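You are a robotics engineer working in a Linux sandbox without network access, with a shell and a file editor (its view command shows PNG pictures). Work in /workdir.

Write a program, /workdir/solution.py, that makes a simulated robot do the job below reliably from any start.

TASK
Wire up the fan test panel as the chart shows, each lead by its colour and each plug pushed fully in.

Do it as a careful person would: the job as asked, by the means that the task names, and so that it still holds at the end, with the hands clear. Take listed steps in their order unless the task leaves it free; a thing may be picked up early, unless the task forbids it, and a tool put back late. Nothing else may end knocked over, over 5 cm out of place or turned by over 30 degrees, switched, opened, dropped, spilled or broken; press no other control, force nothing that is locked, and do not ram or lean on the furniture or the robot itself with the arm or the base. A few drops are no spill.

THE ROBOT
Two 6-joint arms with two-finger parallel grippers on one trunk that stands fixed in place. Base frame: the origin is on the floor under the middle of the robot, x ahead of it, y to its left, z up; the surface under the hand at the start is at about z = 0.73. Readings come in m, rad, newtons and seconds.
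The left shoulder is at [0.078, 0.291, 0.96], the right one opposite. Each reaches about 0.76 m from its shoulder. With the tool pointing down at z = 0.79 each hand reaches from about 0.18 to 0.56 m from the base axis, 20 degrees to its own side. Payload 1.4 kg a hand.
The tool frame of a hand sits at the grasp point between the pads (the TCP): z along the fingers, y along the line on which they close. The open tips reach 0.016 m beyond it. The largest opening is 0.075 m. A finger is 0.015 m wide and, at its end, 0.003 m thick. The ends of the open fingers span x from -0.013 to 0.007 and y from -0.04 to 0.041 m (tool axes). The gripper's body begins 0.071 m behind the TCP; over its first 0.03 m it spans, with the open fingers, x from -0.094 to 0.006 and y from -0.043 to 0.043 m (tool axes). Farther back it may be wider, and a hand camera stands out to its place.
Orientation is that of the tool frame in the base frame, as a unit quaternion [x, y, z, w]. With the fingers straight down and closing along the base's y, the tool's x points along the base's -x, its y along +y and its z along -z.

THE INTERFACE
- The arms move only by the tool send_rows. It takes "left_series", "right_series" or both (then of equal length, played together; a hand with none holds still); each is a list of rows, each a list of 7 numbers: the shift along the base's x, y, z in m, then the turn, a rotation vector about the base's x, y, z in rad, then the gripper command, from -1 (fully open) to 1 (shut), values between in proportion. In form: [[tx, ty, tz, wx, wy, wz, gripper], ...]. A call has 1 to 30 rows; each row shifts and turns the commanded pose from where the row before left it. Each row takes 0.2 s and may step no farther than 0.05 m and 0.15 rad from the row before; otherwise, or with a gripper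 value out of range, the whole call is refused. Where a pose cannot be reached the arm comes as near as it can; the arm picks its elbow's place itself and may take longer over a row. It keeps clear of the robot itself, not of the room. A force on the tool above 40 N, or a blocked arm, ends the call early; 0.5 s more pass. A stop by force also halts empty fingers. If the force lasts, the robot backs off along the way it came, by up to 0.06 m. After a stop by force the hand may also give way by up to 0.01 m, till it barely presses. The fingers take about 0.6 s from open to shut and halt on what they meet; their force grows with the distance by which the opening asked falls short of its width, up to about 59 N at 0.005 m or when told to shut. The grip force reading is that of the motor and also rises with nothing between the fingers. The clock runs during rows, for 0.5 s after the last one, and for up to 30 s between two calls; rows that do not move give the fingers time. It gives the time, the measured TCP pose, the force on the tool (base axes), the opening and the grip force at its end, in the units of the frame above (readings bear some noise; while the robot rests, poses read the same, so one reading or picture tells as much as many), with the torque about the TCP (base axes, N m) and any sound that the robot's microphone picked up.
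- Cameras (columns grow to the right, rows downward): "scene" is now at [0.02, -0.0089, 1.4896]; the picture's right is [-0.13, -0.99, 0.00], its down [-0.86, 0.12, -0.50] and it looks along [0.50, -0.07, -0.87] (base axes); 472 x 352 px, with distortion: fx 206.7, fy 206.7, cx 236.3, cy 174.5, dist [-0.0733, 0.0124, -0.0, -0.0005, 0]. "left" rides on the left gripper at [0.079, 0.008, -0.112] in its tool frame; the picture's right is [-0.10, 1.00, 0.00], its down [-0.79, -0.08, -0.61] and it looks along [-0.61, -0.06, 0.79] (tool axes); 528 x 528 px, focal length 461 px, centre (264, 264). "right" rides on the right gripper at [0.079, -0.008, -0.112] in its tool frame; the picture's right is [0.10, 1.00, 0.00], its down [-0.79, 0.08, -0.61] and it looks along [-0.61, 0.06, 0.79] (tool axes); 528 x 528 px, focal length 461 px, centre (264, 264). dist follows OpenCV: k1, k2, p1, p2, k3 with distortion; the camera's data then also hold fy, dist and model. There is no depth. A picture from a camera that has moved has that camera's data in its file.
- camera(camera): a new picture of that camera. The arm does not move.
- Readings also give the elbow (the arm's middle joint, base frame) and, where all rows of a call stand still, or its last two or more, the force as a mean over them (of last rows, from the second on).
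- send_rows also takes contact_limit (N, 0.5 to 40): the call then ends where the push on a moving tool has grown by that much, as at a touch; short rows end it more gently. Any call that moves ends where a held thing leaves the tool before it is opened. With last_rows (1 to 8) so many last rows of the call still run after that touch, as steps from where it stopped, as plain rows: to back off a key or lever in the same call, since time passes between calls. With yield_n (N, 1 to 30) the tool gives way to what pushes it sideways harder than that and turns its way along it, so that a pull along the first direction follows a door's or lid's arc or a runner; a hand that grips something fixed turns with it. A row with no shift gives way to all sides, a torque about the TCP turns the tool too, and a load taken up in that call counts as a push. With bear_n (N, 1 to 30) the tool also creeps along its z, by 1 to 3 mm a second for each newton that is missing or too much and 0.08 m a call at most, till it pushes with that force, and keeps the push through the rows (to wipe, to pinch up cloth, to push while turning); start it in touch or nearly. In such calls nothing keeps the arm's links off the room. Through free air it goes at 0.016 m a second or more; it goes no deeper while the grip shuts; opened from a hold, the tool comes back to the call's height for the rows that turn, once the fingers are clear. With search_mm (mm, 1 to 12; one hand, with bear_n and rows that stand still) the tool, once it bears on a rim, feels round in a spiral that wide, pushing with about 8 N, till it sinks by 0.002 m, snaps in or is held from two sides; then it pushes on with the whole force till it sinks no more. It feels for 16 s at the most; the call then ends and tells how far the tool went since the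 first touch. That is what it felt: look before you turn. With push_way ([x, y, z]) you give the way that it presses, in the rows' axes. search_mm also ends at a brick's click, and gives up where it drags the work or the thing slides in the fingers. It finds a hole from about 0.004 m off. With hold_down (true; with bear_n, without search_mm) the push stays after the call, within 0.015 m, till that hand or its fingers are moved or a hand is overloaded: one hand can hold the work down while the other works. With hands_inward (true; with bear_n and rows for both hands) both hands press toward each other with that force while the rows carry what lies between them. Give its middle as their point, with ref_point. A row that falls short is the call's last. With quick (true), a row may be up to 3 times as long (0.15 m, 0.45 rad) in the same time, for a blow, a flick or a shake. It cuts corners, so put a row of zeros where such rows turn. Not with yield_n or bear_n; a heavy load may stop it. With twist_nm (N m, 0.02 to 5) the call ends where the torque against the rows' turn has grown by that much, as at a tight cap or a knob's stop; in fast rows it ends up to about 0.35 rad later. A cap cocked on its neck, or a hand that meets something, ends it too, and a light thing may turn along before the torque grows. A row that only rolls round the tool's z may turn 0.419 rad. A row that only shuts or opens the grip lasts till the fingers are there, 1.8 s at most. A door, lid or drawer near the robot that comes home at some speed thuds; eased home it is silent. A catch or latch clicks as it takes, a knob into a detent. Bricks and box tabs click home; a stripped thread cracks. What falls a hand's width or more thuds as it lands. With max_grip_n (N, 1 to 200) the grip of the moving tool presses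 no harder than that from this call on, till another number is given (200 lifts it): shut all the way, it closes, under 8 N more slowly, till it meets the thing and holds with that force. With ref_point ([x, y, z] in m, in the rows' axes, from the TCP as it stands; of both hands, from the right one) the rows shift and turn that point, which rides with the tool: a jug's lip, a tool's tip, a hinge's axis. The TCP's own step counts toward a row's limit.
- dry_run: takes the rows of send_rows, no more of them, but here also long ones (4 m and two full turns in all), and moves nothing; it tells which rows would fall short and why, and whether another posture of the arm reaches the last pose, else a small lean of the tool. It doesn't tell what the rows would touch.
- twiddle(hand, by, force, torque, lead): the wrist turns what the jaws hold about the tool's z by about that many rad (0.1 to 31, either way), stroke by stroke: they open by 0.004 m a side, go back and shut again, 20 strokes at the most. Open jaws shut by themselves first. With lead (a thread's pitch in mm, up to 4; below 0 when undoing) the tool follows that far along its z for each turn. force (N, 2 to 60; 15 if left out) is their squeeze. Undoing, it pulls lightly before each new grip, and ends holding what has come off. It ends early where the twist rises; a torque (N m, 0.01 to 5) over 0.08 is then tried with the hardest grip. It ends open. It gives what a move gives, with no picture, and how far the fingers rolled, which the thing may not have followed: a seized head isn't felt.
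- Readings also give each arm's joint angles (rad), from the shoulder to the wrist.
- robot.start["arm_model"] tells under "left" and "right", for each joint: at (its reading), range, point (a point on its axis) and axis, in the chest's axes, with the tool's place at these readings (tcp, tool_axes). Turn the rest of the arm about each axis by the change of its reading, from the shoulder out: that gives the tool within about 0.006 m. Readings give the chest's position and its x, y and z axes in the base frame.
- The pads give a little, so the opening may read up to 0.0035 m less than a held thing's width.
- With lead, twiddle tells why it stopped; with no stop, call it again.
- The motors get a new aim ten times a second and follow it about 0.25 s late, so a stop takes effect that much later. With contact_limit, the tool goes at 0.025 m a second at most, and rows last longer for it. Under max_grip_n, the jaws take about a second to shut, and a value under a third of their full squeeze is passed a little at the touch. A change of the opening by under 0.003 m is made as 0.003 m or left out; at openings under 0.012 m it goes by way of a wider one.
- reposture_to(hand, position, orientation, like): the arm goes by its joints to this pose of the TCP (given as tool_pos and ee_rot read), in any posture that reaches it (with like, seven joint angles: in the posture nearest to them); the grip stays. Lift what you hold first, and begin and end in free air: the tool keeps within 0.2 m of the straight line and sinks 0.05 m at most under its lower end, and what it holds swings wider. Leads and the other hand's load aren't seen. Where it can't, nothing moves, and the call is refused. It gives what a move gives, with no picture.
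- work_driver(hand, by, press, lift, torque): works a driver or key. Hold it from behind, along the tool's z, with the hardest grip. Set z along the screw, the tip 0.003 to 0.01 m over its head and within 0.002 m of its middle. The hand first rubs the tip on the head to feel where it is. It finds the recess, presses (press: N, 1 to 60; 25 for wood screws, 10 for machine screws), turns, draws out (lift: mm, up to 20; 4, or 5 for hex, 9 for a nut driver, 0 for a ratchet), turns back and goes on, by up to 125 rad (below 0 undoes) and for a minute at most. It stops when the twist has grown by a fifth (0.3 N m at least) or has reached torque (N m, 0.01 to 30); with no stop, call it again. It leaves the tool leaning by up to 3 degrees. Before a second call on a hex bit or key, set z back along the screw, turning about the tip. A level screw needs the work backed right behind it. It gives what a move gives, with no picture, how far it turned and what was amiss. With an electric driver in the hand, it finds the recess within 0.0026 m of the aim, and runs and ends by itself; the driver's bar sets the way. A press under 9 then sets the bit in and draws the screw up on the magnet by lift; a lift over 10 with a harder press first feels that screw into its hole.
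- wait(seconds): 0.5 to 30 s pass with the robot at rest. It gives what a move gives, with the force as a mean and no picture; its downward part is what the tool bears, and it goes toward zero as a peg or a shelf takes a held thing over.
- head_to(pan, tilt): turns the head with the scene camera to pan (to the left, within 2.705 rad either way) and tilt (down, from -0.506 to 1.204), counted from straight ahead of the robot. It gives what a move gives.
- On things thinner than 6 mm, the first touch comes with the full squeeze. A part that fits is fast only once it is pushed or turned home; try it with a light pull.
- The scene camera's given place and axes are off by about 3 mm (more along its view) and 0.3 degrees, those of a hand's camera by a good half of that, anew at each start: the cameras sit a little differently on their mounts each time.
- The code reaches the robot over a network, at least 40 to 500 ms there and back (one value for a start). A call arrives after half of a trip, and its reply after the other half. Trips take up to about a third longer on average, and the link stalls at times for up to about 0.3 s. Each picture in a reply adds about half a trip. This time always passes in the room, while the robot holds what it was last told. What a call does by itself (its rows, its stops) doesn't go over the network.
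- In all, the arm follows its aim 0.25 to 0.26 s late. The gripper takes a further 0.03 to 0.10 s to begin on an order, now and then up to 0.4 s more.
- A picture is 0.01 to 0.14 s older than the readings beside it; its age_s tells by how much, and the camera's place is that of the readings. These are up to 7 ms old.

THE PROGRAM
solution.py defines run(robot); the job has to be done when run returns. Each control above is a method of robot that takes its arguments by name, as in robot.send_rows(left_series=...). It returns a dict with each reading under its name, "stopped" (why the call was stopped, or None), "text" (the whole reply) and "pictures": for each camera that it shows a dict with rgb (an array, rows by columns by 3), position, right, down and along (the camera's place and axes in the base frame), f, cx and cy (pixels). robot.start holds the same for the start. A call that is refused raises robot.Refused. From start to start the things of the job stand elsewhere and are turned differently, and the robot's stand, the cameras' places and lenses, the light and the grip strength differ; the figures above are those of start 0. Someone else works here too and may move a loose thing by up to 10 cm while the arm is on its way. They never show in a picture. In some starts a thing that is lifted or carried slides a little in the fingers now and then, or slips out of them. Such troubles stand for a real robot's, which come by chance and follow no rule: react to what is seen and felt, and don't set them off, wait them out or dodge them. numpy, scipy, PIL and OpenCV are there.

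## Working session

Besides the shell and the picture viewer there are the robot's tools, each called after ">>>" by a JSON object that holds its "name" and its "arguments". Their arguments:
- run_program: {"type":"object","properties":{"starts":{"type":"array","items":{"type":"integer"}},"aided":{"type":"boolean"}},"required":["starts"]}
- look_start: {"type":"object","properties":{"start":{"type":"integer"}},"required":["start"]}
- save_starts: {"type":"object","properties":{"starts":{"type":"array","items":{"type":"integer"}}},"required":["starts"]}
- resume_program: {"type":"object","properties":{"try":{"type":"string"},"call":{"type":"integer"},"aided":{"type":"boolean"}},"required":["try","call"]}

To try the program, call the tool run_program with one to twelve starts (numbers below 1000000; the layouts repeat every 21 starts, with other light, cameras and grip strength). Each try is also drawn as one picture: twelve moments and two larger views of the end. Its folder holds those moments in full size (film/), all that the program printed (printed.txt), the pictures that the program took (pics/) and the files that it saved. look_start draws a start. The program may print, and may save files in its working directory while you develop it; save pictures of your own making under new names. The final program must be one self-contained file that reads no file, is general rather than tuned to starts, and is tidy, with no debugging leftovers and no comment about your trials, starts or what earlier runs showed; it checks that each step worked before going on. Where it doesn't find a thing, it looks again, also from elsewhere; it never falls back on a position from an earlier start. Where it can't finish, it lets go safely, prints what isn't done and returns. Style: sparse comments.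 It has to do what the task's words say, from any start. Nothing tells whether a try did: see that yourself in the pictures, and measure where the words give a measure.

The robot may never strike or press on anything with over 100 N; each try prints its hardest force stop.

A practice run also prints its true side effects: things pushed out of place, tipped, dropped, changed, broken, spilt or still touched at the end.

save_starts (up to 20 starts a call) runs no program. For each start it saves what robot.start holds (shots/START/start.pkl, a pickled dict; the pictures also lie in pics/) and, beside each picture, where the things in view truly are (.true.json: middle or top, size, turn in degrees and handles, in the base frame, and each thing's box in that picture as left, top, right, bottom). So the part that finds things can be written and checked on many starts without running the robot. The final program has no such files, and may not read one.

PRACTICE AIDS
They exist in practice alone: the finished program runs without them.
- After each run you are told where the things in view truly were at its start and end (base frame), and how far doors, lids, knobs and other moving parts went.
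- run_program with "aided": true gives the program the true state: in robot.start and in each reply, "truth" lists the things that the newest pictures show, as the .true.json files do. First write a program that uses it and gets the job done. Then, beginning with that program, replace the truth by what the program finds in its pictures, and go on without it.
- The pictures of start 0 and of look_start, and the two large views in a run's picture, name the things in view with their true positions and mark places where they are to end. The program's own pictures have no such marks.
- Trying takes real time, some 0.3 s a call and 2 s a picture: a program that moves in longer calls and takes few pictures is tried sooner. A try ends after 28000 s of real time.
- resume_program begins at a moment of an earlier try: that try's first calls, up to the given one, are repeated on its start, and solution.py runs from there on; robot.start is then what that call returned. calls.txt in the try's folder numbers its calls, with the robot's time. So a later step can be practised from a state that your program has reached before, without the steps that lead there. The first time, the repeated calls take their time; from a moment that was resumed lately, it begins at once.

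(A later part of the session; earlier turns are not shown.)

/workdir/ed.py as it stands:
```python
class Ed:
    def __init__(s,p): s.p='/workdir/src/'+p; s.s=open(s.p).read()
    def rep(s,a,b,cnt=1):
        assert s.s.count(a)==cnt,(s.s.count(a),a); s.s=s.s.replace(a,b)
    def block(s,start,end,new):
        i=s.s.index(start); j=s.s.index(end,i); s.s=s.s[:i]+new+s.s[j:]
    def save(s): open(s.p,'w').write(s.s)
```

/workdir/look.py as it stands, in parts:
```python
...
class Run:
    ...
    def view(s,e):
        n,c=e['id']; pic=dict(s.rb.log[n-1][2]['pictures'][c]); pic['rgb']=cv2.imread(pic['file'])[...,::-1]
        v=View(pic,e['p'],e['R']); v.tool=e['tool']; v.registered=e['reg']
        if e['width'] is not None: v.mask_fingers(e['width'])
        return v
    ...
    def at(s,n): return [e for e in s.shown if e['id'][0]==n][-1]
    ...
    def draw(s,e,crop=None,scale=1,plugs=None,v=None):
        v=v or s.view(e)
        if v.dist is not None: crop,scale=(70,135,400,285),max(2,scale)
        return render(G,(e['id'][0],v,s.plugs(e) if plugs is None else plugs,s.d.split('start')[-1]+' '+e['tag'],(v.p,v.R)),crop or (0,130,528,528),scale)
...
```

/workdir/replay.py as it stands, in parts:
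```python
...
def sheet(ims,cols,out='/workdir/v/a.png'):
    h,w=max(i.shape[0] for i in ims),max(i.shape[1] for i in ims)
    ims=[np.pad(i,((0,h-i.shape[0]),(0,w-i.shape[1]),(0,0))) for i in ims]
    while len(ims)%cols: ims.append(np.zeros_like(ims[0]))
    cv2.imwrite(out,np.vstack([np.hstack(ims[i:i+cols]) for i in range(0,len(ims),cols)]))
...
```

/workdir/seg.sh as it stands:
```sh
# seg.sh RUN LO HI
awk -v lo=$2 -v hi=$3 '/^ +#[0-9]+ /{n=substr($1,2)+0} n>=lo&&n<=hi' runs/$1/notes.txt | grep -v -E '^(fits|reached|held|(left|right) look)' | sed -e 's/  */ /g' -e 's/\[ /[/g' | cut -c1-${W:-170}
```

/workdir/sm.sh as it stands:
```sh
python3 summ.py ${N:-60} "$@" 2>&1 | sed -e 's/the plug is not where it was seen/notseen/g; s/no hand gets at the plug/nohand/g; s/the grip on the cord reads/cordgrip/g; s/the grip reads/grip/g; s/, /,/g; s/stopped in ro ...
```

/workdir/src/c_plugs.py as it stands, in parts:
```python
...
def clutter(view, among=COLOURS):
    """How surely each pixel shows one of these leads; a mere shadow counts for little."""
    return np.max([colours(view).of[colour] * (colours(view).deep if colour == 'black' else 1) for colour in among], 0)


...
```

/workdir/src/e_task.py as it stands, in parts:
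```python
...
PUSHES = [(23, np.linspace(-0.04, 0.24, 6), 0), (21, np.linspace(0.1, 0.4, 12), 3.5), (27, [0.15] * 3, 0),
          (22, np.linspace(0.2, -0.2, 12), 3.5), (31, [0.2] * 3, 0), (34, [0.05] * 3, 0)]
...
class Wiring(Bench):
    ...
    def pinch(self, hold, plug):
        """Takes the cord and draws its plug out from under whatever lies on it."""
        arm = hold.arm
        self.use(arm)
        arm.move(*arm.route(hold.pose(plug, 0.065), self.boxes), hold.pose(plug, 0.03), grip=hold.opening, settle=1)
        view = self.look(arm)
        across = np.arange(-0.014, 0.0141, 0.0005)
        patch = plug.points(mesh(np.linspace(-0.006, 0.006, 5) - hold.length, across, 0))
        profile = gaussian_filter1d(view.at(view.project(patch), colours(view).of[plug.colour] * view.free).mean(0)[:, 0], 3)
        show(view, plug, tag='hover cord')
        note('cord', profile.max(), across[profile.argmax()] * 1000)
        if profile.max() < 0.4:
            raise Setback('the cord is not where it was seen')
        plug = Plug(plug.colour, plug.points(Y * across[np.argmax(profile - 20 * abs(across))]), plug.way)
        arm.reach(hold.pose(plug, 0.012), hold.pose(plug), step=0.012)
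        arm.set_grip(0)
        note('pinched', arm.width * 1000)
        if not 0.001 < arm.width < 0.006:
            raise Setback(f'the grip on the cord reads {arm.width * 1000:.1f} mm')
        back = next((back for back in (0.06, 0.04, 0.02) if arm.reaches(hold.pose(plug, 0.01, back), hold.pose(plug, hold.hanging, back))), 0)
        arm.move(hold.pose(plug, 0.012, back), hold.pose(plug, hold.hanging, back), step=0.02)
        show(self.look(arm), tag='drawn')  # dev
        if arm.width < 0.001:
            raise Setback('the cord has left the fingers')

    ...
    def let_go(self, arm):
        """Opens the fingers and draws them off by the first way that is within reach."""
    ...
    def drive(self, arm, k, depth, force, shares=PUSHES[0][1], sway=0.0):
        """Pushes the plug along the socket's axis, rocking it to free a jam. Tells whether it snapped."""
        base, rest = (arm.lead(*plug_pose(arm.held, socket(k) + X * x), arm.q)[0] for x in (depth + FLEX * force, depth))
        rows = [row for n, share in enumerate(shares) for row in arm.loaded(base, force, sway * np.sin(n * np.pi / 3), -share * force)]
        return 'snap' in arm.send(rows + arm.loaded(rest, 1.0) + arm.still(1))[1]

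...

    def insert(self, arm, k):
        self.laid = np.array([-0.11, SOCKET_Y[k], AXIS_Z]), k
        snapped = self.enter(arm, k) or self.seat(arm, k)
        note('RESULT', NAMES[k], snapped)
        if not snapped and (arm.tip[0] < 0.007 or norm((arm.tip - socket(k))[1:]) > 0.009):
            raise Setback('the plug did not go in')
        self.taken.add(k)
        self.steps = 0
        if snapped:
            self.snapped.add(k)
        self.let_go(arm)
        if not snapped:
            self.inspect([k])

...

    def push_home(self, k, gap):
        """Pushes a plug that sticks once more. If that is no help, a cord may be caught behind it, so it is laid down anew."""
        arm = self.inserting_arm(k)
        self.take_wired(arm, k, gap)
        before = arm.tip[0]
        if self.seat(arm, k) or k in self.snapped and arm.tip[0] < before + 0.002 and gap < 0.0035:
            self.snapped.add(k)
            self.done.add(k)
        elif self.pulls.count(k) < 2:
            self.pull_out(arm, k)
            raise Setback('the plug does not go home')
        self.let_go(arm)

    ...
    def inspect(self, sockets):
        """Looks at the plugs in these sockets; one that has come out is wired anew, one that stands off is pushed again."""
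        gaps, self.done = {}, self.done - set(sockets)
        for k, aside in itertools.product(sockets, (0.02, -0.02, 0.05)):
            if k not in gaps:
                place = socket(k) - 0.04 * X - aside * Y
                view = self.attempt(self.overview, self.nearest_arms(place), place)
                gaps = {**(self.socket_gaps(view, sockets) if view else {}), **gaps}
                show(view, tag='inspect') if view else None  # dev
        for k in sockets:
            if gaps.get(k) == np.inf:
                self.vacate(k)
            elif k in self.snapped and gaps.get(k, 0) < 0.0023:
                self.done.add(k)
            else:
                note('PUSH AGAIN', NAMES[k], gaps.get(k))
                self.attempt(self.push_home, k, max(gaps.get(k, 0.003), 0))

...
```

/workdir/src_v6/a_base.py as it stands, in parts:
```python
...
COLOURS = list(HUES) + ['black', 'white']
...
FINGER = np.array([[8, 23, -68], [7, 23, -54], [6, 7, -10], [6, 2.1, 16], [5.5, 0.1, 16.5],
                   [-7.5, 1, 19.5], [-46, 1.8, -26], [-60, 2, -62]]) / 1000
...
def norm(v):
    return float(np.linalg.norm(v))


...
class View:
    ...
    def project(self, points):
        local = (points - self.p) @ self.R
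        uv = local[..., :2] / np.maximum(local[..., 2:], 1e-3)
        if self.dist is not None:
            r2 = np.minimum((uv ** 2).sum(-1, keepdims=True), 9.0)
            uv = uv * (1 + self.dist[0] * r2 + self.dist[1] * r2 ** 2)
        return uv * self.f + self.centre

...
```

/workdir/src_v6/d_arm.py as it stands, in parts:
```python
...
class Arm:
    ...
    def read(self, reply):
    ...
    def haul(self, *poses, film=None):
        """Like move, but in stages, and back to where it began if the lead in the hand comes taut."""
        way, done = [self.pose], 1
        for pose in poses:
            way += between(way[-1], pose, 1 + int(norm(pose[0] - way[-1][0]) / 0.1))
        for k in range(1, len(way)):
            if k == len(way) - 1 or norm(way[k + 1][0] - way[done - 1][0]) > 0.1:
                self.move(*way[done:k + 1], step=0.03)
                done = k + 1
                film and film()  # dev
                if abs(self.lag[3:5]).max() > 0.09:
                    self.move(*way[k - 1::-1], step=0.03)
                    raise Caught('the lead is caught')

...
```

View /workdir/v/a.png

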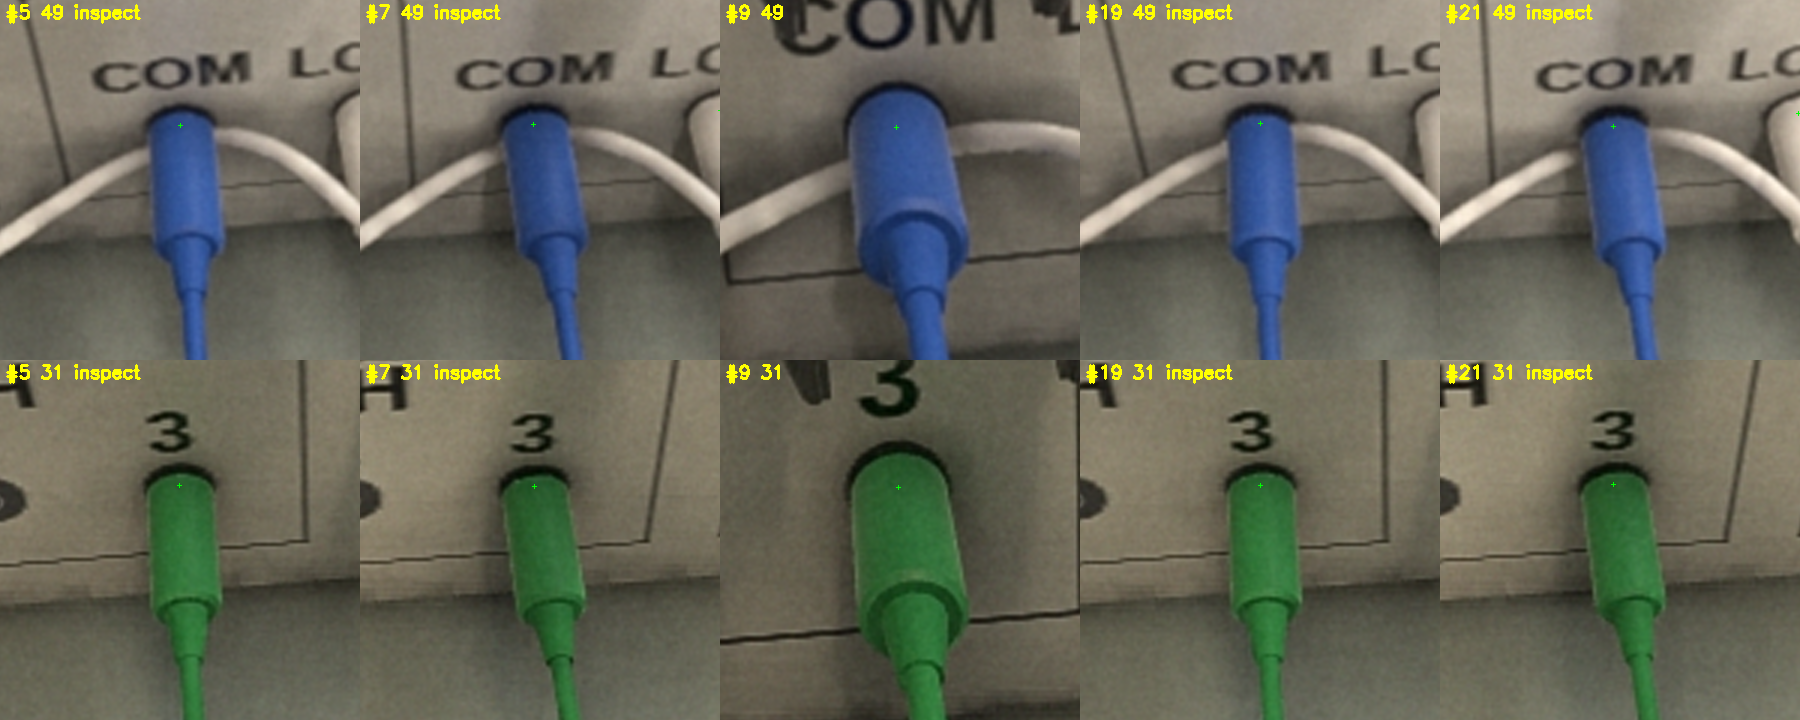

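```bash
cd /workdir && cat > x9.py <<'E'
from ed import Ed
e=Ed('e_task.py')
e.rep("""        if snapped:
            self.snapped.add(k)
        self.let_go(arm)
        if not snapped:
""","""        if snapped:
            self.press_home(arm, k)
        self.let_go(arm)
        if not snapped:
""")
e.rep("""            self.snapped.add(k)
            self.done.add(k)
""","""            self.press_home(arm, k)
            self.done.add(k)
""")
e.rep("""    def insert(self, arm, k):
""","""    def press_home(self, arm, k):
        \"\"\"A plug snaps in a little short of its stop.\"\"\"
        self.snapped.add(k)
        self.drive(arm, k, 0.01, *PUSHES[0])

    def insert(self, arm, k):
""")
e.rep("def push_home(","def push_again(")
e.rep("self.push_home,","self.push_again,")
e.rep("gaps.get(k, 0) < 0.0023","gaps.get(k, 0) < 0.0018")
e.save()
E
python3 x9.py; N=260 sh sm.sh 025_start24 025_start25 025_start26 025_start27 025_start30 025_start31 025_start34 025_start36 025_start41 025_start49 025_start50 025_start61 | cut -c1-1100
```

```text
025_start24 black white green yellow red blue orange ::  #15 black[-49,-52] t s =>B|#36 black[-50,8] t s =>RUN|#60 white[-117,-104] t s =>1|#84 white[-105,-173] t s =>LOW|#105 green[-100,69] t s =>HIGH|#127 green[-84,151] t s s s =>3|#160 yellow[-58,406] t s =>2|#182 yellow[-7,338] slid t s =>MID|#214 red[-77,214] t s =>IN|#231 red[-68,282] t s =>L|#250 blue[-156,-219]C moveC[-130,-40]|#270 blue[-83,-68] hoist[-100,-15] !the pin is not where it seems to be|#315 blue[-90,-1]C moveC[-150,120]|#331 blue[-161,114] t s =>COM|#357 blue[-166,-150] t s =>N|#391 orange[-46,-263] t s =>AUX|#423 orange[-47,-333] t s =>A 18
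025_start25 black white green red blue orange yellow ::  #15 black[-91,-55] t s =>B|#38 black[-68,16] t s =>RUN|#65 white[-104,-95] t s =>1|#87 white[-91,-158] t s =>LOW|#108 green[-74,74] t s =>HIGH|#141 green[-55,148]C moveC[-70,60] !the lead is caught|#160 green[-59,166] t s =>3|#190 red[-75,252] t s =>L|#211 red[-107,191] t s =>IN|#235 blue[-117,-285] hoist[-100,-115] t t s =>COM|#303 blue[-106,-237] t s s =>N|#333 orange[-111,-344] t s s =>AUX|#355 orange[-134,-414] t s =>A|#378 yellow[-135,399] t s s s =>2|#405 yellow[-157,332] t s =>MID 16
025_start26 black red white green yellow blue orange ::  #15 black[-66,68] t s =>RUN|#47 black[-74,3] !the plug sits badly in the fingers|#64 black[-87,-323] t s =>B|#88 red[-164,179] t s =>L|#108 red[-177,106] t s =>IN|#135 white[-103,-64] t s =>1|#160 white[-72,-134] t s =>LOW|#183 green[-51,217] t s =>3|#205 green[-50,155]C moveC[-130,-60]|#222 green[-100,-49] !the plug sits badly in the fingers|#239 green[-104,-103]C moveC[-90,-140]|#259 green[-74,-72]C moveC[-90,-120]|#276 green[-143,-115] t s =>HIGH|#304 yellow[-145,387] t s =>2|#332 yellow[-162,314] t s =>MID|#365 blue[-121,-215] hoist[-100,285] t =>N|#415 blue[-33,264]C moveC[-150,240]|#431 blue[-133,195] t =>COM|#455 orange[-138,-334] t s =>AUX|#492 orange[-148,-408] t s =>A 21
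025_start27 black white green red yellow blue orange ::  #15 black[-96,-37] t s =>B|#37 black[-56,35] t s =>RUN|#62 white[-65,-70] t s =>1|#82 white[-68,-143] t s =>LOW|#107 green[-35,129] t s =>HIGH|#136 green[-59,197] t s =>3|#164 red[-138,205] t s =>IN|#184 red[-172,271] t s =>L|#207 yellow[-27,442] t s =>2|#233 yellow[-53,376] t s =>MID|#266 blue[-166,-300] hoist[-100,-115] !FORCEr|#287 blue[-88,-313]C moveC[-90,-140]|#306 blue[-84,-137] hoist[-100,-95] t s =>COM|#354 blue[-106,-179] t s =>N|#386 orange[-97,-346] t s =>AUX|#412 orange[-127,-411] t s =>A 17
025_start30 red black white green yellow blue orange ::  #15 red[-71,197] t s =>IN|#45 red[-43,256] t s =>L|#64 black[-101,-52] t s s =>B|#87 black[-97,16] t s =>RUN|#121 white[-33,-107] t s =>1|#142 white[-37,-190] !notseen|#148 white[-64,-170] t s =>LOW|#179 green[-129,77] t s =>HIGH|#208 green[-26,124] t s =>3|#236 yellow[-79,383] t s =>2|#261 yellow[-102,318] t s s =>MID|#295 blue[-49,-284] hoist[-100,-135] t s =>COM|#345 blue[-68,-228] t s =>N|#381 orange[15,-405] t s =>AUX|#400 orange[-13,-465] t s =>A 16
025_start31 black red white green yellow blue orange ::  #15 black[-63,-120] t s =>B|#34 black[-102,-45] t =>RUN|#56 red[-86,271] t s =>L|#78 red[-41,209] t s =>IN|#101 white[-102,-93] t s =>1|#124 white[-107,-160] t s =>LOW|#149 green[-61,68] t s =>HIGH|#173 green[-66,142]C moveC[-70,60]|#189 green[-51,69] t s =>3|#214 yellow[-43,388] t s =>2|#241 yellow[-56,309]C moveC[-70,240]|#257 yellow[-35,254] t s =>MID|#285 blue[-84,-258] hoist[-100,-15] t s =>COM|#333 blue[-67,-231] t s =>N|#364 orange[54,-389] t s =>AUX|#388 orange[45,-450] t s =>A 17
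025_start34 black white green yellow red blue orange ::  #15 black[-84,-39] t s =>B|#35 black[-72,46]C moveC[-110,0] !the lead is caught|#55 black[-78,-19]C moveC[-130,0]|#74 black[-141,-42]C moveC[-70,-60]|#93 black[-65,-62] t s =>RUN|#119 white[-74,-111] t =>1|#143 white[-90,-180] t s =>LOW|#162 green[-46,57] t s =>HIGH|#181 green[-79,143]C moveC[-70,40]|#198 green[-53,47] t =>3|#224 yellow[-55,376] t s =>2|#248 yellow[-64,297] t s =>MID|#275 red[-103,201] t s =>IN|#297 red[-89,281] t s =>L|#316 blue[-81,-230]C moveC[-110,-20]|#336 blue[-79,-68] hoist[-100,145] t t t t t slid t s =>COM|#450 blue[-135,-15]C moveC[-110,240]|#467 blue[-115,264] !notseen|#473 blue[-128,308]C moveC[-90,260]|#490 blue[-82,257] t s =>N|#515 orange[-115,-376] t t s =>AUX|#565 orange[-77,-442] t s =>A 23
025_start36 black white green yellow red blue orange ::  #17 black[-126,-19] !the plug sits badly in the fingers|#28 black[-152,-26] !the plug sits badly in the fingers|#45 black[-86,-316]C moveC[-70,-260]|#62 black[-67,-265] t =>B|#82 black[-127,29] t s =>RUN|#107 white[-62,-118] t s =>1|#139 white[-35,92] t =>LOW|#163 green[-68,169] t s =>HIGH|#188 green[-80,87] t s =>3|#212 yellow[-28,435] t s =>2|#239 yellow[-26,353] t s =>MID|#269 red[-92,219] t s =>IN|#288 red[-109,286] t =>L|#308 blue[-118,-227] hoist[-100,-135] t t =>COM|#375 blue[-140,-169] t s =>N|#405 orange[-114,-336] t s =>AUX|#441 orange[-77,-404] t s s =>A 18
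025_start41 black white green yellow red blue orange ::  #15 black[-88,12] t s s s =>RUN|#44 black[-85,-56] t s =>B|#66 white[-92,-88] t s s s =>1|#94 white[-88,-162] t s =>LOW|#118 green[-78,97] t t t t s =>HIGH|#183 green[-115,158] t s =>3|#203 yellow[-44,416] t s =>2|#225 yellow[-39,340] t s =>MID|#256 red[-128,266] t s =>L|#286 red[-115,189] t s =>IN|#312 blue[-72,-271]C moveC[-90,-140]|#330 blue[-48,-208]C moveC[-90,-120]|#348 blue[-65,-152] hoist[-100,-115] !the lead is caught|#368 blue[-93,-145]C moveC[-90,-60] !the lead is caught|#387 blue[-78,-270]C moveC[-110,-100]|#405 blue[-85,-138] hoist[-100,145] !the lead is caught|#423 blue[-120,-72] hoist[-100,265] t s =>N|#487 blue[-245,166] t s =>COM|#521 orange[-69,-351] t s =>AUX|#553 orange[-86,-421] t s =>A 21
025_start49 black white green red yellow blue orange ::  #15 black[-71,-58] t s =>RUN|#41 black[-75,-121] t s =>B|#63 white[-76,-108] t s =>1|#89 white[-10,-84] slid t s s s =>LOW|#122 green[-91,75] t s =>HIGH|#151 green[-54,146]C moveC[-150,120]|#167 green[-181,159] t s =>3|#193 red[-145,223] t s =>IN|#214 red[-139,303] t s =>L|#235 yellow[-89,410] t s =>2|#259 yellow[-95,337] t s =>MID|#292 blue[-100,-258] hoist[-100,125] t s s s s s s =>COM|#350 blue[-161,-11]C moveC[-130,120]|#366 blue[-126,124] t t t t !stopped in front of the socket|#451 blue[-90,271]C moveC[-130,160]|#467 blue[-124,164] t s =>N|#489 orange[10,-394] t s =>AUX|#512 orange[-23,-454] t s =>A 19
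025_start50 black red white green yellow blue orange ::  #15 black[-44,0] t s =>B|#40 black[-83,67] t s =>RUN|#76 red[-109,200] t s =>IN|#95 red[-81,261] t s =>L|#114 white[-58,-89] t s =>1|#137 white[-60,-169] t s =>LOW|#174 green[-148,-164] t s =>HIGH|#198 green[-159,81] t s =>3|#224 yellow[-100,434] t s =>2|#251 yellow[-45,380] t t s =>MID|#299 blue[-122,-264] hoist[-100,-55] t s =>COM|#344 blue[-171,-174] t s =>N|#371 orange[9,-442] t s =>A|#391 orange[-28,-383] t s s s =>AUX 15
025_start61 black white green red yellow blue orange ::  #15 black[-102,23] t s =>RUN|#52 black[-102,-62] t s =>B|#84 white[-122,-96] t s =>1|#114 white[-120,-163] t s =>LOW|#134 green[-120,74] t s =>HIGH|#162 green[-91,157] t s =>3|#184 red[-89,273] t t s =>L|#221 red[-90,204] t s =>IN|#244 yellow[-131,391] t s =>2|#270 yellow[-150,329] t t s =>MID|#311 blue[-38,-225] !a pose is out of reach|#320 blue[-35,-294]C !the cord has left the fingers !stopped in row 3 (right hand): the held thing le|#336 blue[-40,-219]C moveC[-90,-60]|#357 blue[-80,-72]C moveC[-150,140]|#375 blue[-164,156] hoist[-100,245] t s =>N|#420 blue[-113,112]C moveC[-150,140]|#436 blue[-151,118] t s =>COM|#462 orange[-131,-344] t s =>AUX|#492 orange[-134,-420] t s =>A 20
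```

```bash
cd /workdir && python3 - <<'E'
import sys,glob,cv2,os
from replay import sheet
ims=[]
for d in sorted(glob.glob('runs/025_*')):
    f=sorted(glob.glob(f'{d}/pics/*_scene.png'),key=lambda f:int(os.path.basename(f).split('_')[0]))[-1]
    im=cv2.resize(cv2.imread(f)[150:275,80:360],None,fx=2.3,fy=2.3,interpolation=cv2.INTER_CUBIC); cv2.putText(im,d[-2:],(5,18),0,.6,(0,255,255),2); ims.append(im)
sheet(ims,3)
E
```

```text
(no output)
```

View /workdir/v/a.png

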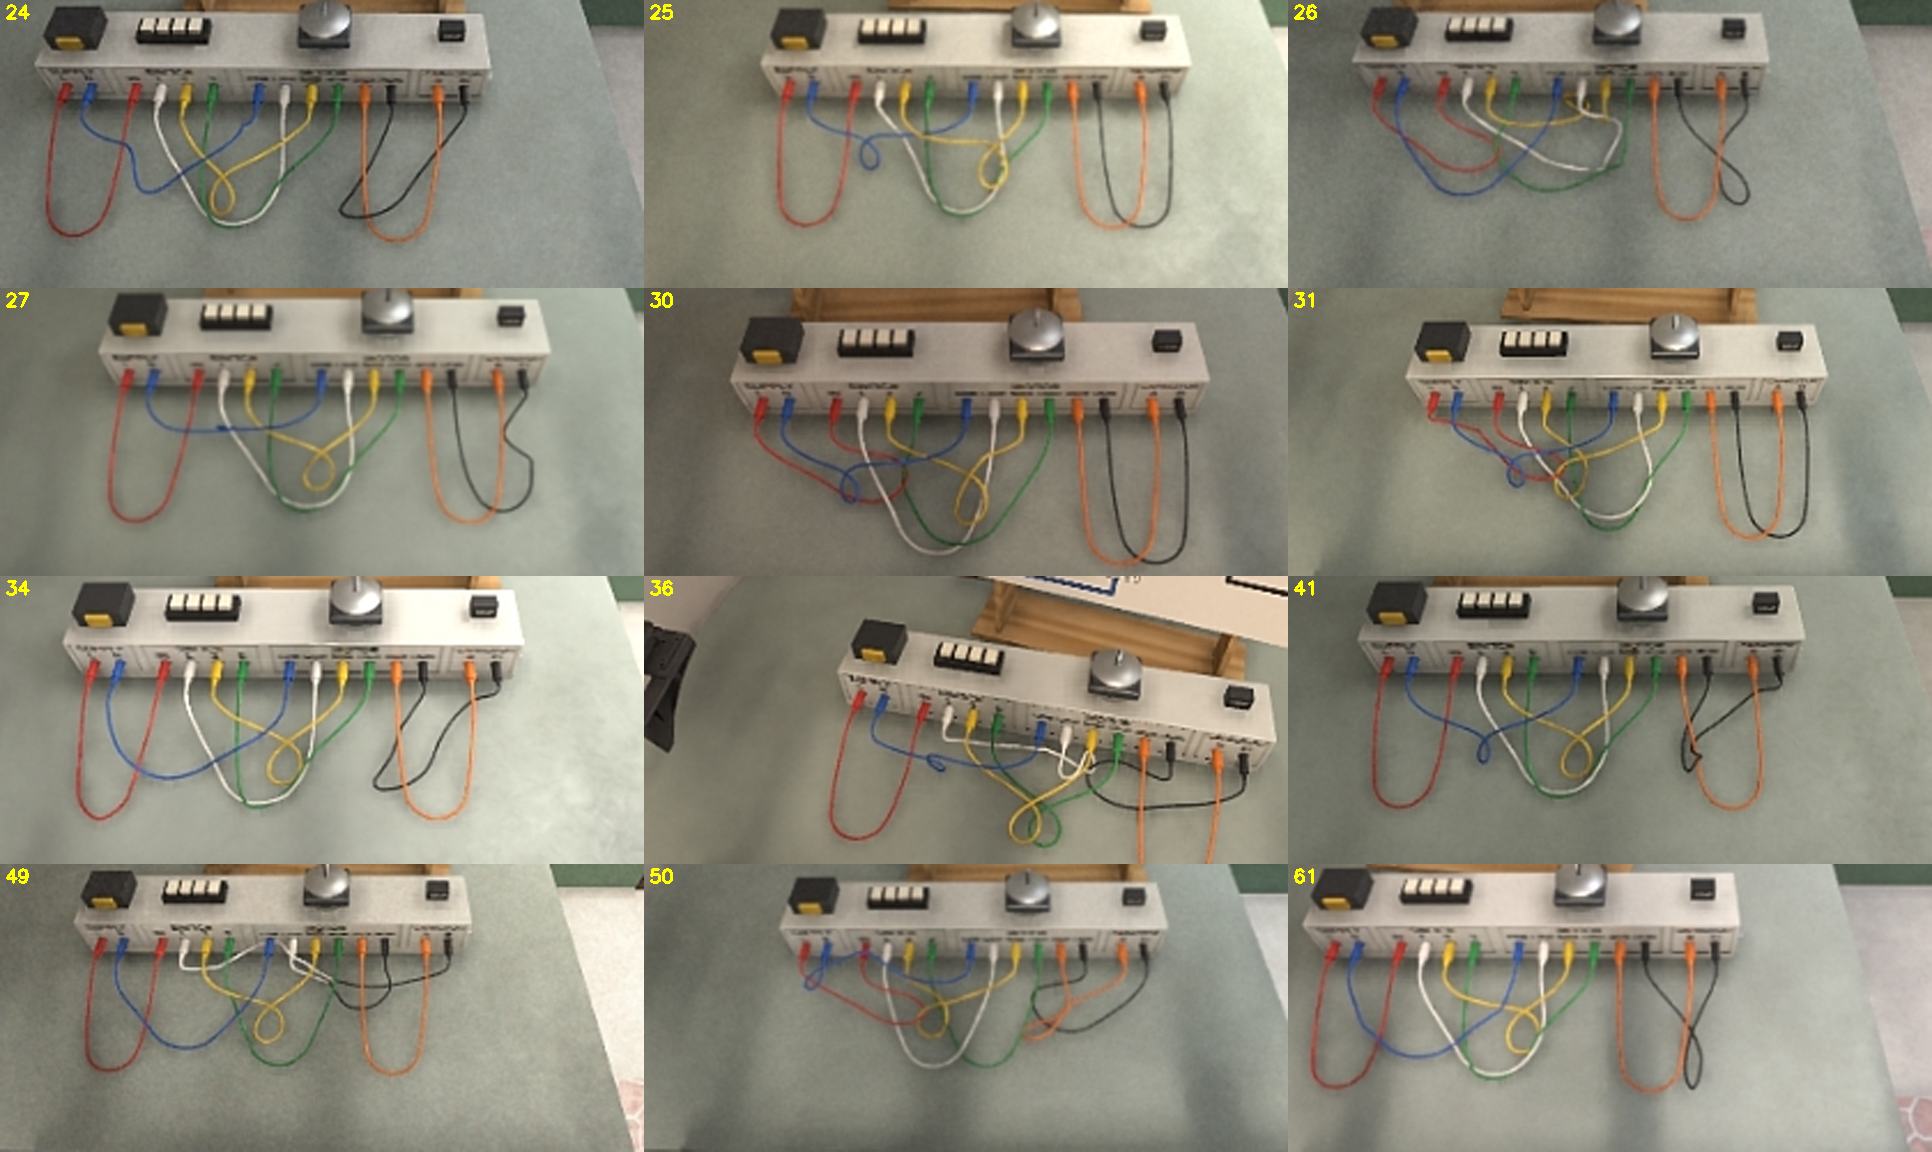

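```bash
cd /workdir && W=190 sh seg.sh 025_start27 264 287 | grep -v '^ *#.*t=[0-9.None]* *$' | cut -c1-150; cat g82.py; python3 g82.py 025_start27:264:306:lying,film,held,scene
```

```text
orange [-104. -334. -20. 0.84] [-126. -398. -20. 0.78]
blue [-170. -286. -30. 1.01] [-112. -186. -30. 0.89]
 right at [-205.03 -236.42 159.45] lag [3.55 7.24 -8.91 0.85 8.45 7.95] F [-4.1 -2.1 -0.9] w 75.000 
found blue [-178.96 -291.84 5.95 -30.69 0.99] [-118.87 -191.57 6.31 -30.44 0.89]
PLAN blue [-166.06 -299.5 5.8 ] -30.694 COM try 0 cover 0.844
HOLD right 0.593 0.000 None
 right at [-176.91 -94.43 162.64] lag [2.43 17.33 -20.68 16.65 6.42 6.41] F [-3.3 -2.5 -1.5] w 75.000 
 right at [-194.64 -283.03 39.13] lag [-0.54 6.38 2. 5.66 2.52 0.86] F [0.3 1.3 2.2] w 26.000 
hover 0.850 [4.26 -0.53 0.7 ] -0.647 tilt -0.000
 right at [-190.25 -283.04 20.24] lag [-2.23 28.84 6.85 -23.23 0.59 3.06] F [-4.9 -0.4 12.8] w 25.800 
 right at [-190.25 -283.14 20.22] lag [-6.55 27.83 -2.25 -28.76 0.86 7.1 ] F [-7.1 -1.6 10.3] w 25.800 
 right at [-190.29 -282.94 19.96] lag [-4.77 26.75 5.03 -28.45 1.46 7. ] F [-3.4 -0.7 12. ] w 25.800 
 right at [-185.33 -281.89 20.83] lag [-5.27 23.45 5.33 -4.37 -4.47 2.14] F [-3.9 -0.5 9.9] w 11.800 
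 right at [-186.23 -265.43 94.36] lag [7.66 -18.4 13.38 84.44 -22.41 4.22] F [7.4 0.8 -3.5] w 11.800 
HOIST blue [-100. -115. 6.5]
 right at [-150.1 -288.84 157.07] lag [11.78 -44.48 -42.58 66.79 -29.22 -17.93] F [2.9 -3.7 -16. ] w 11.800 
 right at [-125.3 -300.62 184.13] lag [7.81 -112.56 -93.91 82.76 -27.69 -23.78] F [4.7 -2.4 -32.6] w 12.000 
 #281 send_rows t=479.0 stopped in row 3 (right hand): the force on the tool passed its limit at 44 N (the readings are from after the stop); the comm
TROUBLE stopped in row 3 (right hand): the force on the tool passed its limit at 44 N (the readings are from after the stop); the commanded pose is no
 right at [-119.91 -303.6 174.76] lag [0.16 -2.14 -2.17 0.46 -3.99 -1.02] F [2.6 -0.4 0. ] w 12.000 
SETBACK stopped in row 3 (right hand): the force on the tool passed its limit at 44 N (the readings are from after the stop); the commanded pose is no
 right at [-121.09 -304.47 24.12] lag [4.63 23.85 11.32 -26.47 0.13 1.17] F [-0.1 0.5 2.4] w 12.000 
 right at [-121.36 -305.13 23.95] lag [1.37 1.55 -1.36 0.87 -0.7 -0.07] F [-1.2 0.5 -0.1] w 23.900 
 right at [-141.84 -305.11 95.01] lag [-2.6 -11.42 -7.24 2.08 -0.5 -1.3 ] F [-0.3 0.4 -2.8] w 23.900 
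 right at [-174.77 -249.81 164.1 ] lag [7.8 19.01 -21.62 9.43 -2.25 6.94] F [-4.8 -2.3 0.1] w 75.000 
found blue [-103.15 -312.6 6.45 -1.26 0.97] [-111.13 -193.3 6.25 25.22 0.84]
PLAN blue [-88.15 -312.93 6.33] -1.264 COM by cord try 1 cover 1.467
from look import *
ims=[]
for spec in sys.argv[1:]:
    n,lo,hi,*tags=spec.split(':'); r=Run(n if '_' in n else '024_start'+n); es=r.pics(int(lo),int(hi),tags[0] if tags else 'lying,cord,scene,drawn')
    own=[cv2.resize(r.draw(e),(480,362),interpolation=cv2.INTER_AREA) for e in es[:16]]; ims+=own+[np.zeros_like(own[0])]*(-len(own)%4)
sheet(ims[:20],4); print(len(ims))
8
```

View /workdir/v/a.png

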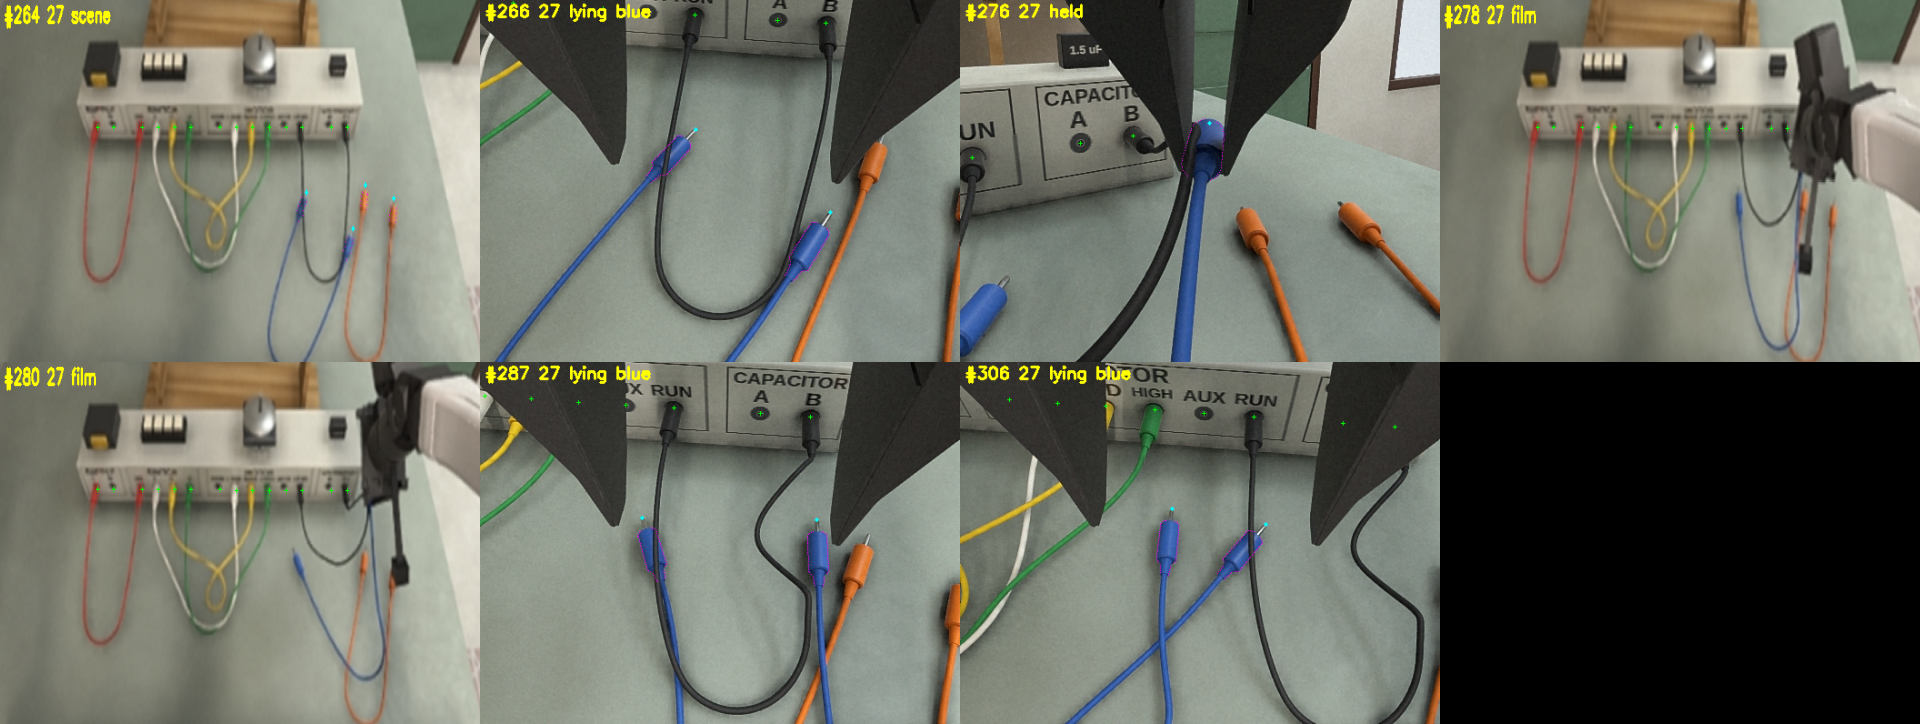

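```bash
cd /workdir && cat > g96.py <<'E'
import glob,sys,re,numpy as np
np.set_printoptions(suppress=True,precision=0,linewidth=200)
R=[]
for d in sorted(sum((glob.glob('runs/'+g) for g in sys.argv[1:]),[])):
    n=0; L=open(d+'/notes.txt').read().split('\n')
    for i,l in enumerate(L):
        w=l.split()
        if w and w[0][0]=='#': n=int(w[0][1:])
        if len(w)>2 and w[1]=='at' and 'lag' in l:
            p,lag,F=(np.array(x.split(),float) for x in re.findall(r'\[([^\]]*)\]',l)[:3]); wd=float(l.split(' w ')[1].split()[0])
            if 1<wd<13.5 and (p[2]>70 or p[0]<-75 and p[2]>45):
                nxt=next((x[:45] for x in L[i+1:i+60] if x.startswith(('SETBACK','RESULT','PLAN'))),'')
                R.append((d[5:].replace('_start','/'),n,p,lag,F,wd,nxt))
lag=abs(np.array([r[3] for r in R])); F=np.array([r[4] for r in R]); Fn=np.linalg.norm(F,axis=1)
print(len(R))
for q in (50,90,97,99): print(q,np.percentile(lag,q,axis=0),np.percentile(Fn,q),np.percentile(-F[:,2],q))
for r,l,f in zip(R,lag,Fn):
    if l[3:5].max()>55 or f>14.5: print(r[0],'#%d'%r[1],r[2],r[3],r[4],'%.0f'%f,r[5],r[6][:32])
E
python3 g96.py '025_*' | cut -c1-170
```

```text
839
50 [ 5. 13. 12.  9.  6.  6.] 4.854894437575342 0.6
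90 [11. 22. 24. 21. 13. 12.] 7.749450352572206 3.9
97 [15. 27. 30. 32. 20. 16.] 9.598102634332992 5.472000000000003
99 [20. 33. 42. 85. 56. 20.] 12.078926810434309 8.661999999999999
025/24 #260 [-227. -292.  102.] [  7.  -7.   7. 109. -40.   9.] [ 7. -1. -3.] 7 1.8 PLAN blue [-82.89 -67.61   6.55]
025/24 #264 [-139.  -72.   98.] [ 30. -28.  39. -83. -82.  25.] [-3. -9. -0.] 9 1.8 PLAN blue [-82.89 -67.61   6.55]
025/25 #150 [-121.  118.   86.] [  47.  -45.    5.  175. -111.    7.] [ 13.   6. -14.] 20 2.7 SETBACK the lead is caught
025/25 #152 [-89.  95.  82.] [  27.    3.  -41.    4. -111.    6.] [-7.  8. -3.] 11 2.7 SETBACK the lead is caught
025/26 #220 [-201.  -46.   99.] [ 26. -20.   8.  52. -67.  15.] [ 5.  3. -5.] 8 7.5 PLAN green [-99.99 -49.33   6.23
025/26 #221 [-173.  -39.  153.] [  29.  -12.   -2.   77. -136.   16.] [ 5.  5. -6.] 10 7.7 PLAN green [-99.99 -49.33   6.23
025/27 #275 [-186. -265.   94.] [  8. -18.  13.  84. -22.   4.] [ 7.  1. -4.] 8 11.8 SETBACK stopped in row 3 (right 
025/27 #277 [-150. -289.  157.] [ 12. -44. -43.  67. -29. -18.] [  3.  -4. -16.] 17 11.8 SETBACK stopped in row 3 (right 
025/27 #279 [-125. -301.  184.] [   8. -113.  -94.   83.  -28.  -24.] [  5.  -2. -33.] 33 12.0 SETBACK stopped in row 3 (right 
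025/31 #250 [-131.  291.  117.] [ -6. -69.   2. 204.  -6.  -8.] [ 13.   2. -19.] 23 2.7 PLAN yellow [-34.94 253.93   6.4
025/31 #252 [-98. 254. 121.] [ 16. -31.  -2.  39. -56.  -3.] [-4.  4. -7.] 9 2.7 PLAN yellow [-34.94 253.93   6.4
025/34 #47 [-166. -111.  211.] [-15. -32.  -4. 102.  -9. -39.] [ 8. -9. -3.] 12 1.9 SETBACK the lead is caught
025/34 #330 [-117.  -61.   85.] [ 37.  29. -63. -40. -82.  37.] [ 4. -3.  0.] 5 1.9 PLAN blue [-79.   -68.3    7.31]
025/34 #459 [-204.   62.  101.] [ -6. -19.  20.  88.   4.   0.] [ 8. -2. -3.] 9 1.9 PLAN blue [-114.56  263.89    5.
025/34 #482 [-228.  226.  114.] [-4. -1. -6. 77. -8. -7.] [ 5.  0. -3.] 6 2.4 PLAN blue [-81.56 256.58   5.55]
025/41 #322 [-154. -228.   86.] [ -5. -15.  13. 115. -16. -15.] [ 6.  4. -4.] 9 1.4 PLAN blue [ -47.59 -208.49    6.
025/41 #361 [-109. -158.  217.] [ 15. -47. -83. 106.  12. -33.] [ -7.   9. -13.] 18 12.0 SETBACK the lead is caught
025/41 #378 [-212. -171.  124.] [ -3. -28. -12.  17. -57.  -8.] [ 2. -2. -4.] 5 3.0 SETBACK the lead is caught
025/41 #380 [-168. -132.  119.] [ 11.  -6. -12. -19. -57.   3.] [ -4. -10.  -3.] 11 3.0 SETBACK the lead is caught
025/41 #381 [-123. -102.  126.] [  28.  -17.  -16.  -85. -106.   11.] [ -9. -16.  -4.] 19 2.8 SETBACK the lead is caught
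025/41 #416 [-120. -107.  161.] [ -6. -35.   3.  97.  17. -32.] [ 7. -8. -5.] 12 12.2 SETBACK the lead is caught
```

```bash
cd /workdir && cat > x9.py <<'E'
from ed import Ed
e=Ed('d_arm.py')
e.rep("if abs(self.lag[3:5]).max() > 0.09:","if abs(self.lag[3:5]).max() > 0.09 or norm(self.force) > 15:")
e.save()
E
python3 x9.py; python3 g82.py 025_start41:305:440:lying,cord,drawn,film,scene
```

```text
16
```

View /workdir/v/a.png

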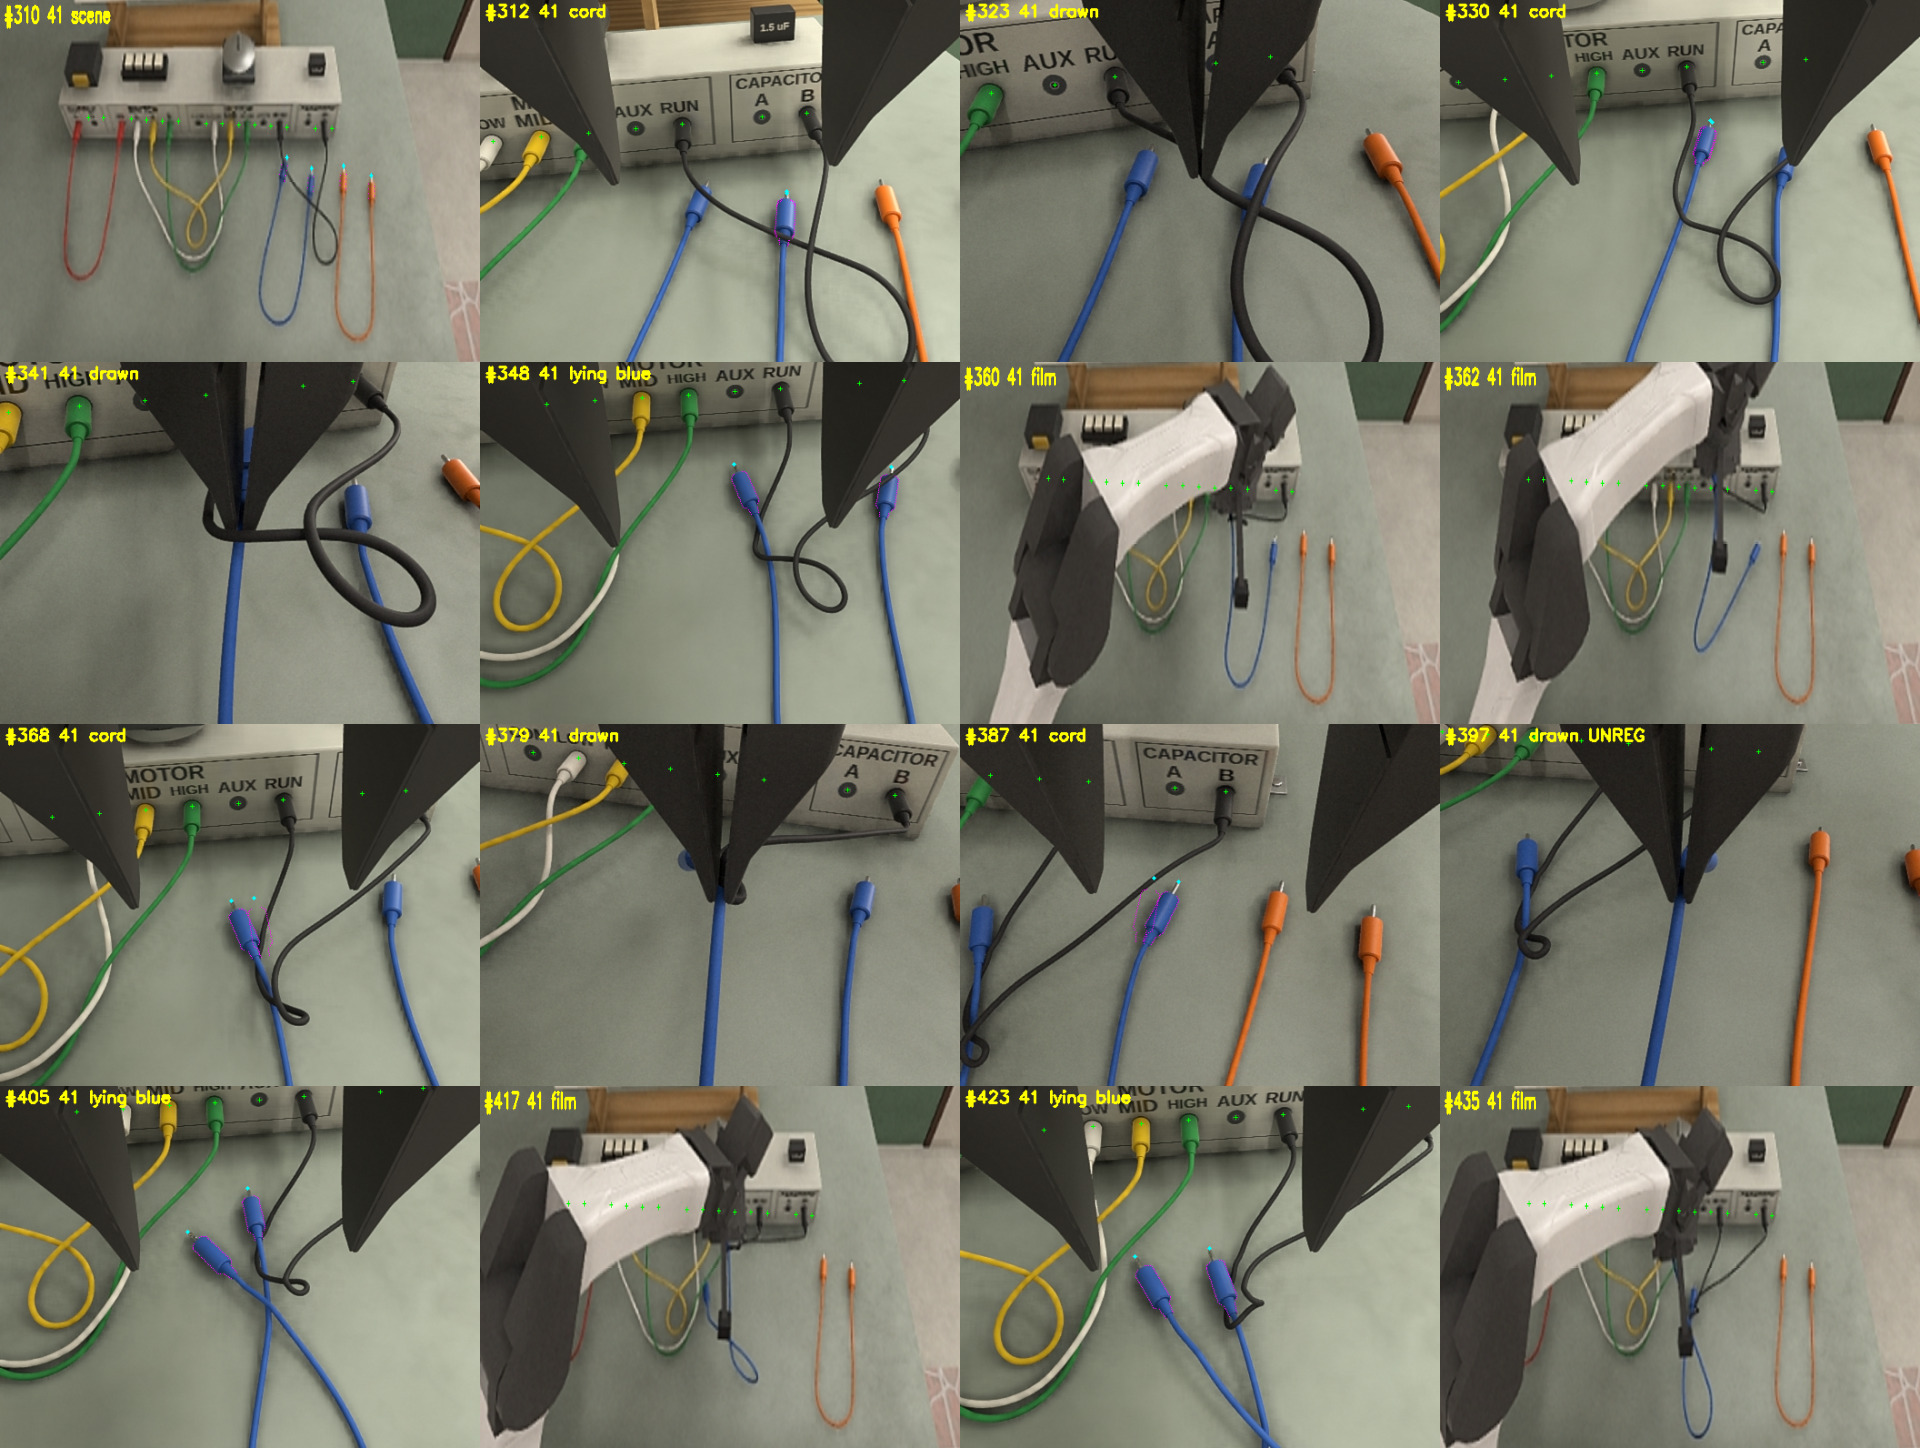

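```bash
cd /workdir && cat > g97.py <<'E'
from look import *
ims=[]
def share(v,colour):
    p,R=v.tool
    tip=v.project(p+R@(FINGER[4]+FINGER[5])/2)
    ring=tip+np.array([[r*np.cos(a),r*np.sin(a)] for r in (14,20,26) for a in np.linspace(0,2*np.pi,60,endpoint=False)])
    return {c:int((v.at(ring,clutter(v,[c])*v.free)>0.5).sum()) for c in COLOURS},tip
for d in sorted(sum((glob.glob('runs/'+g) for g in sys.argv[1:]),[])):
    r=Run(d[5:]); col=None
    for e in r.shown:
        if e['tag']=='hover cord': col=e['plugs'][0][0]
        if e['tag']=='drawn':
            v=r.view(e); s,tip=share(v,col); u=(527-tip).astype(int)
            im=r.draw(e,(u[0]-75,u[1]-85,u[0]+75,u[1]+65),1,[],v); im[:16]=0
            cv2.putText(im,'%s#%d %s %d/%d'%(d.split('start')[1],e['id'][0],col[:3],s[col],max(n for c,n in s.items() if c!=col)),(1,12),0,0.42,(0,255,255),1); ims.append((s[col],im))
ims.sort(key=lambda x:x[0]); sheet([i for _,i in ims],13); print(len(ims))
E
python3 g97.py '024_*' '025_*'
```

```text
72
```

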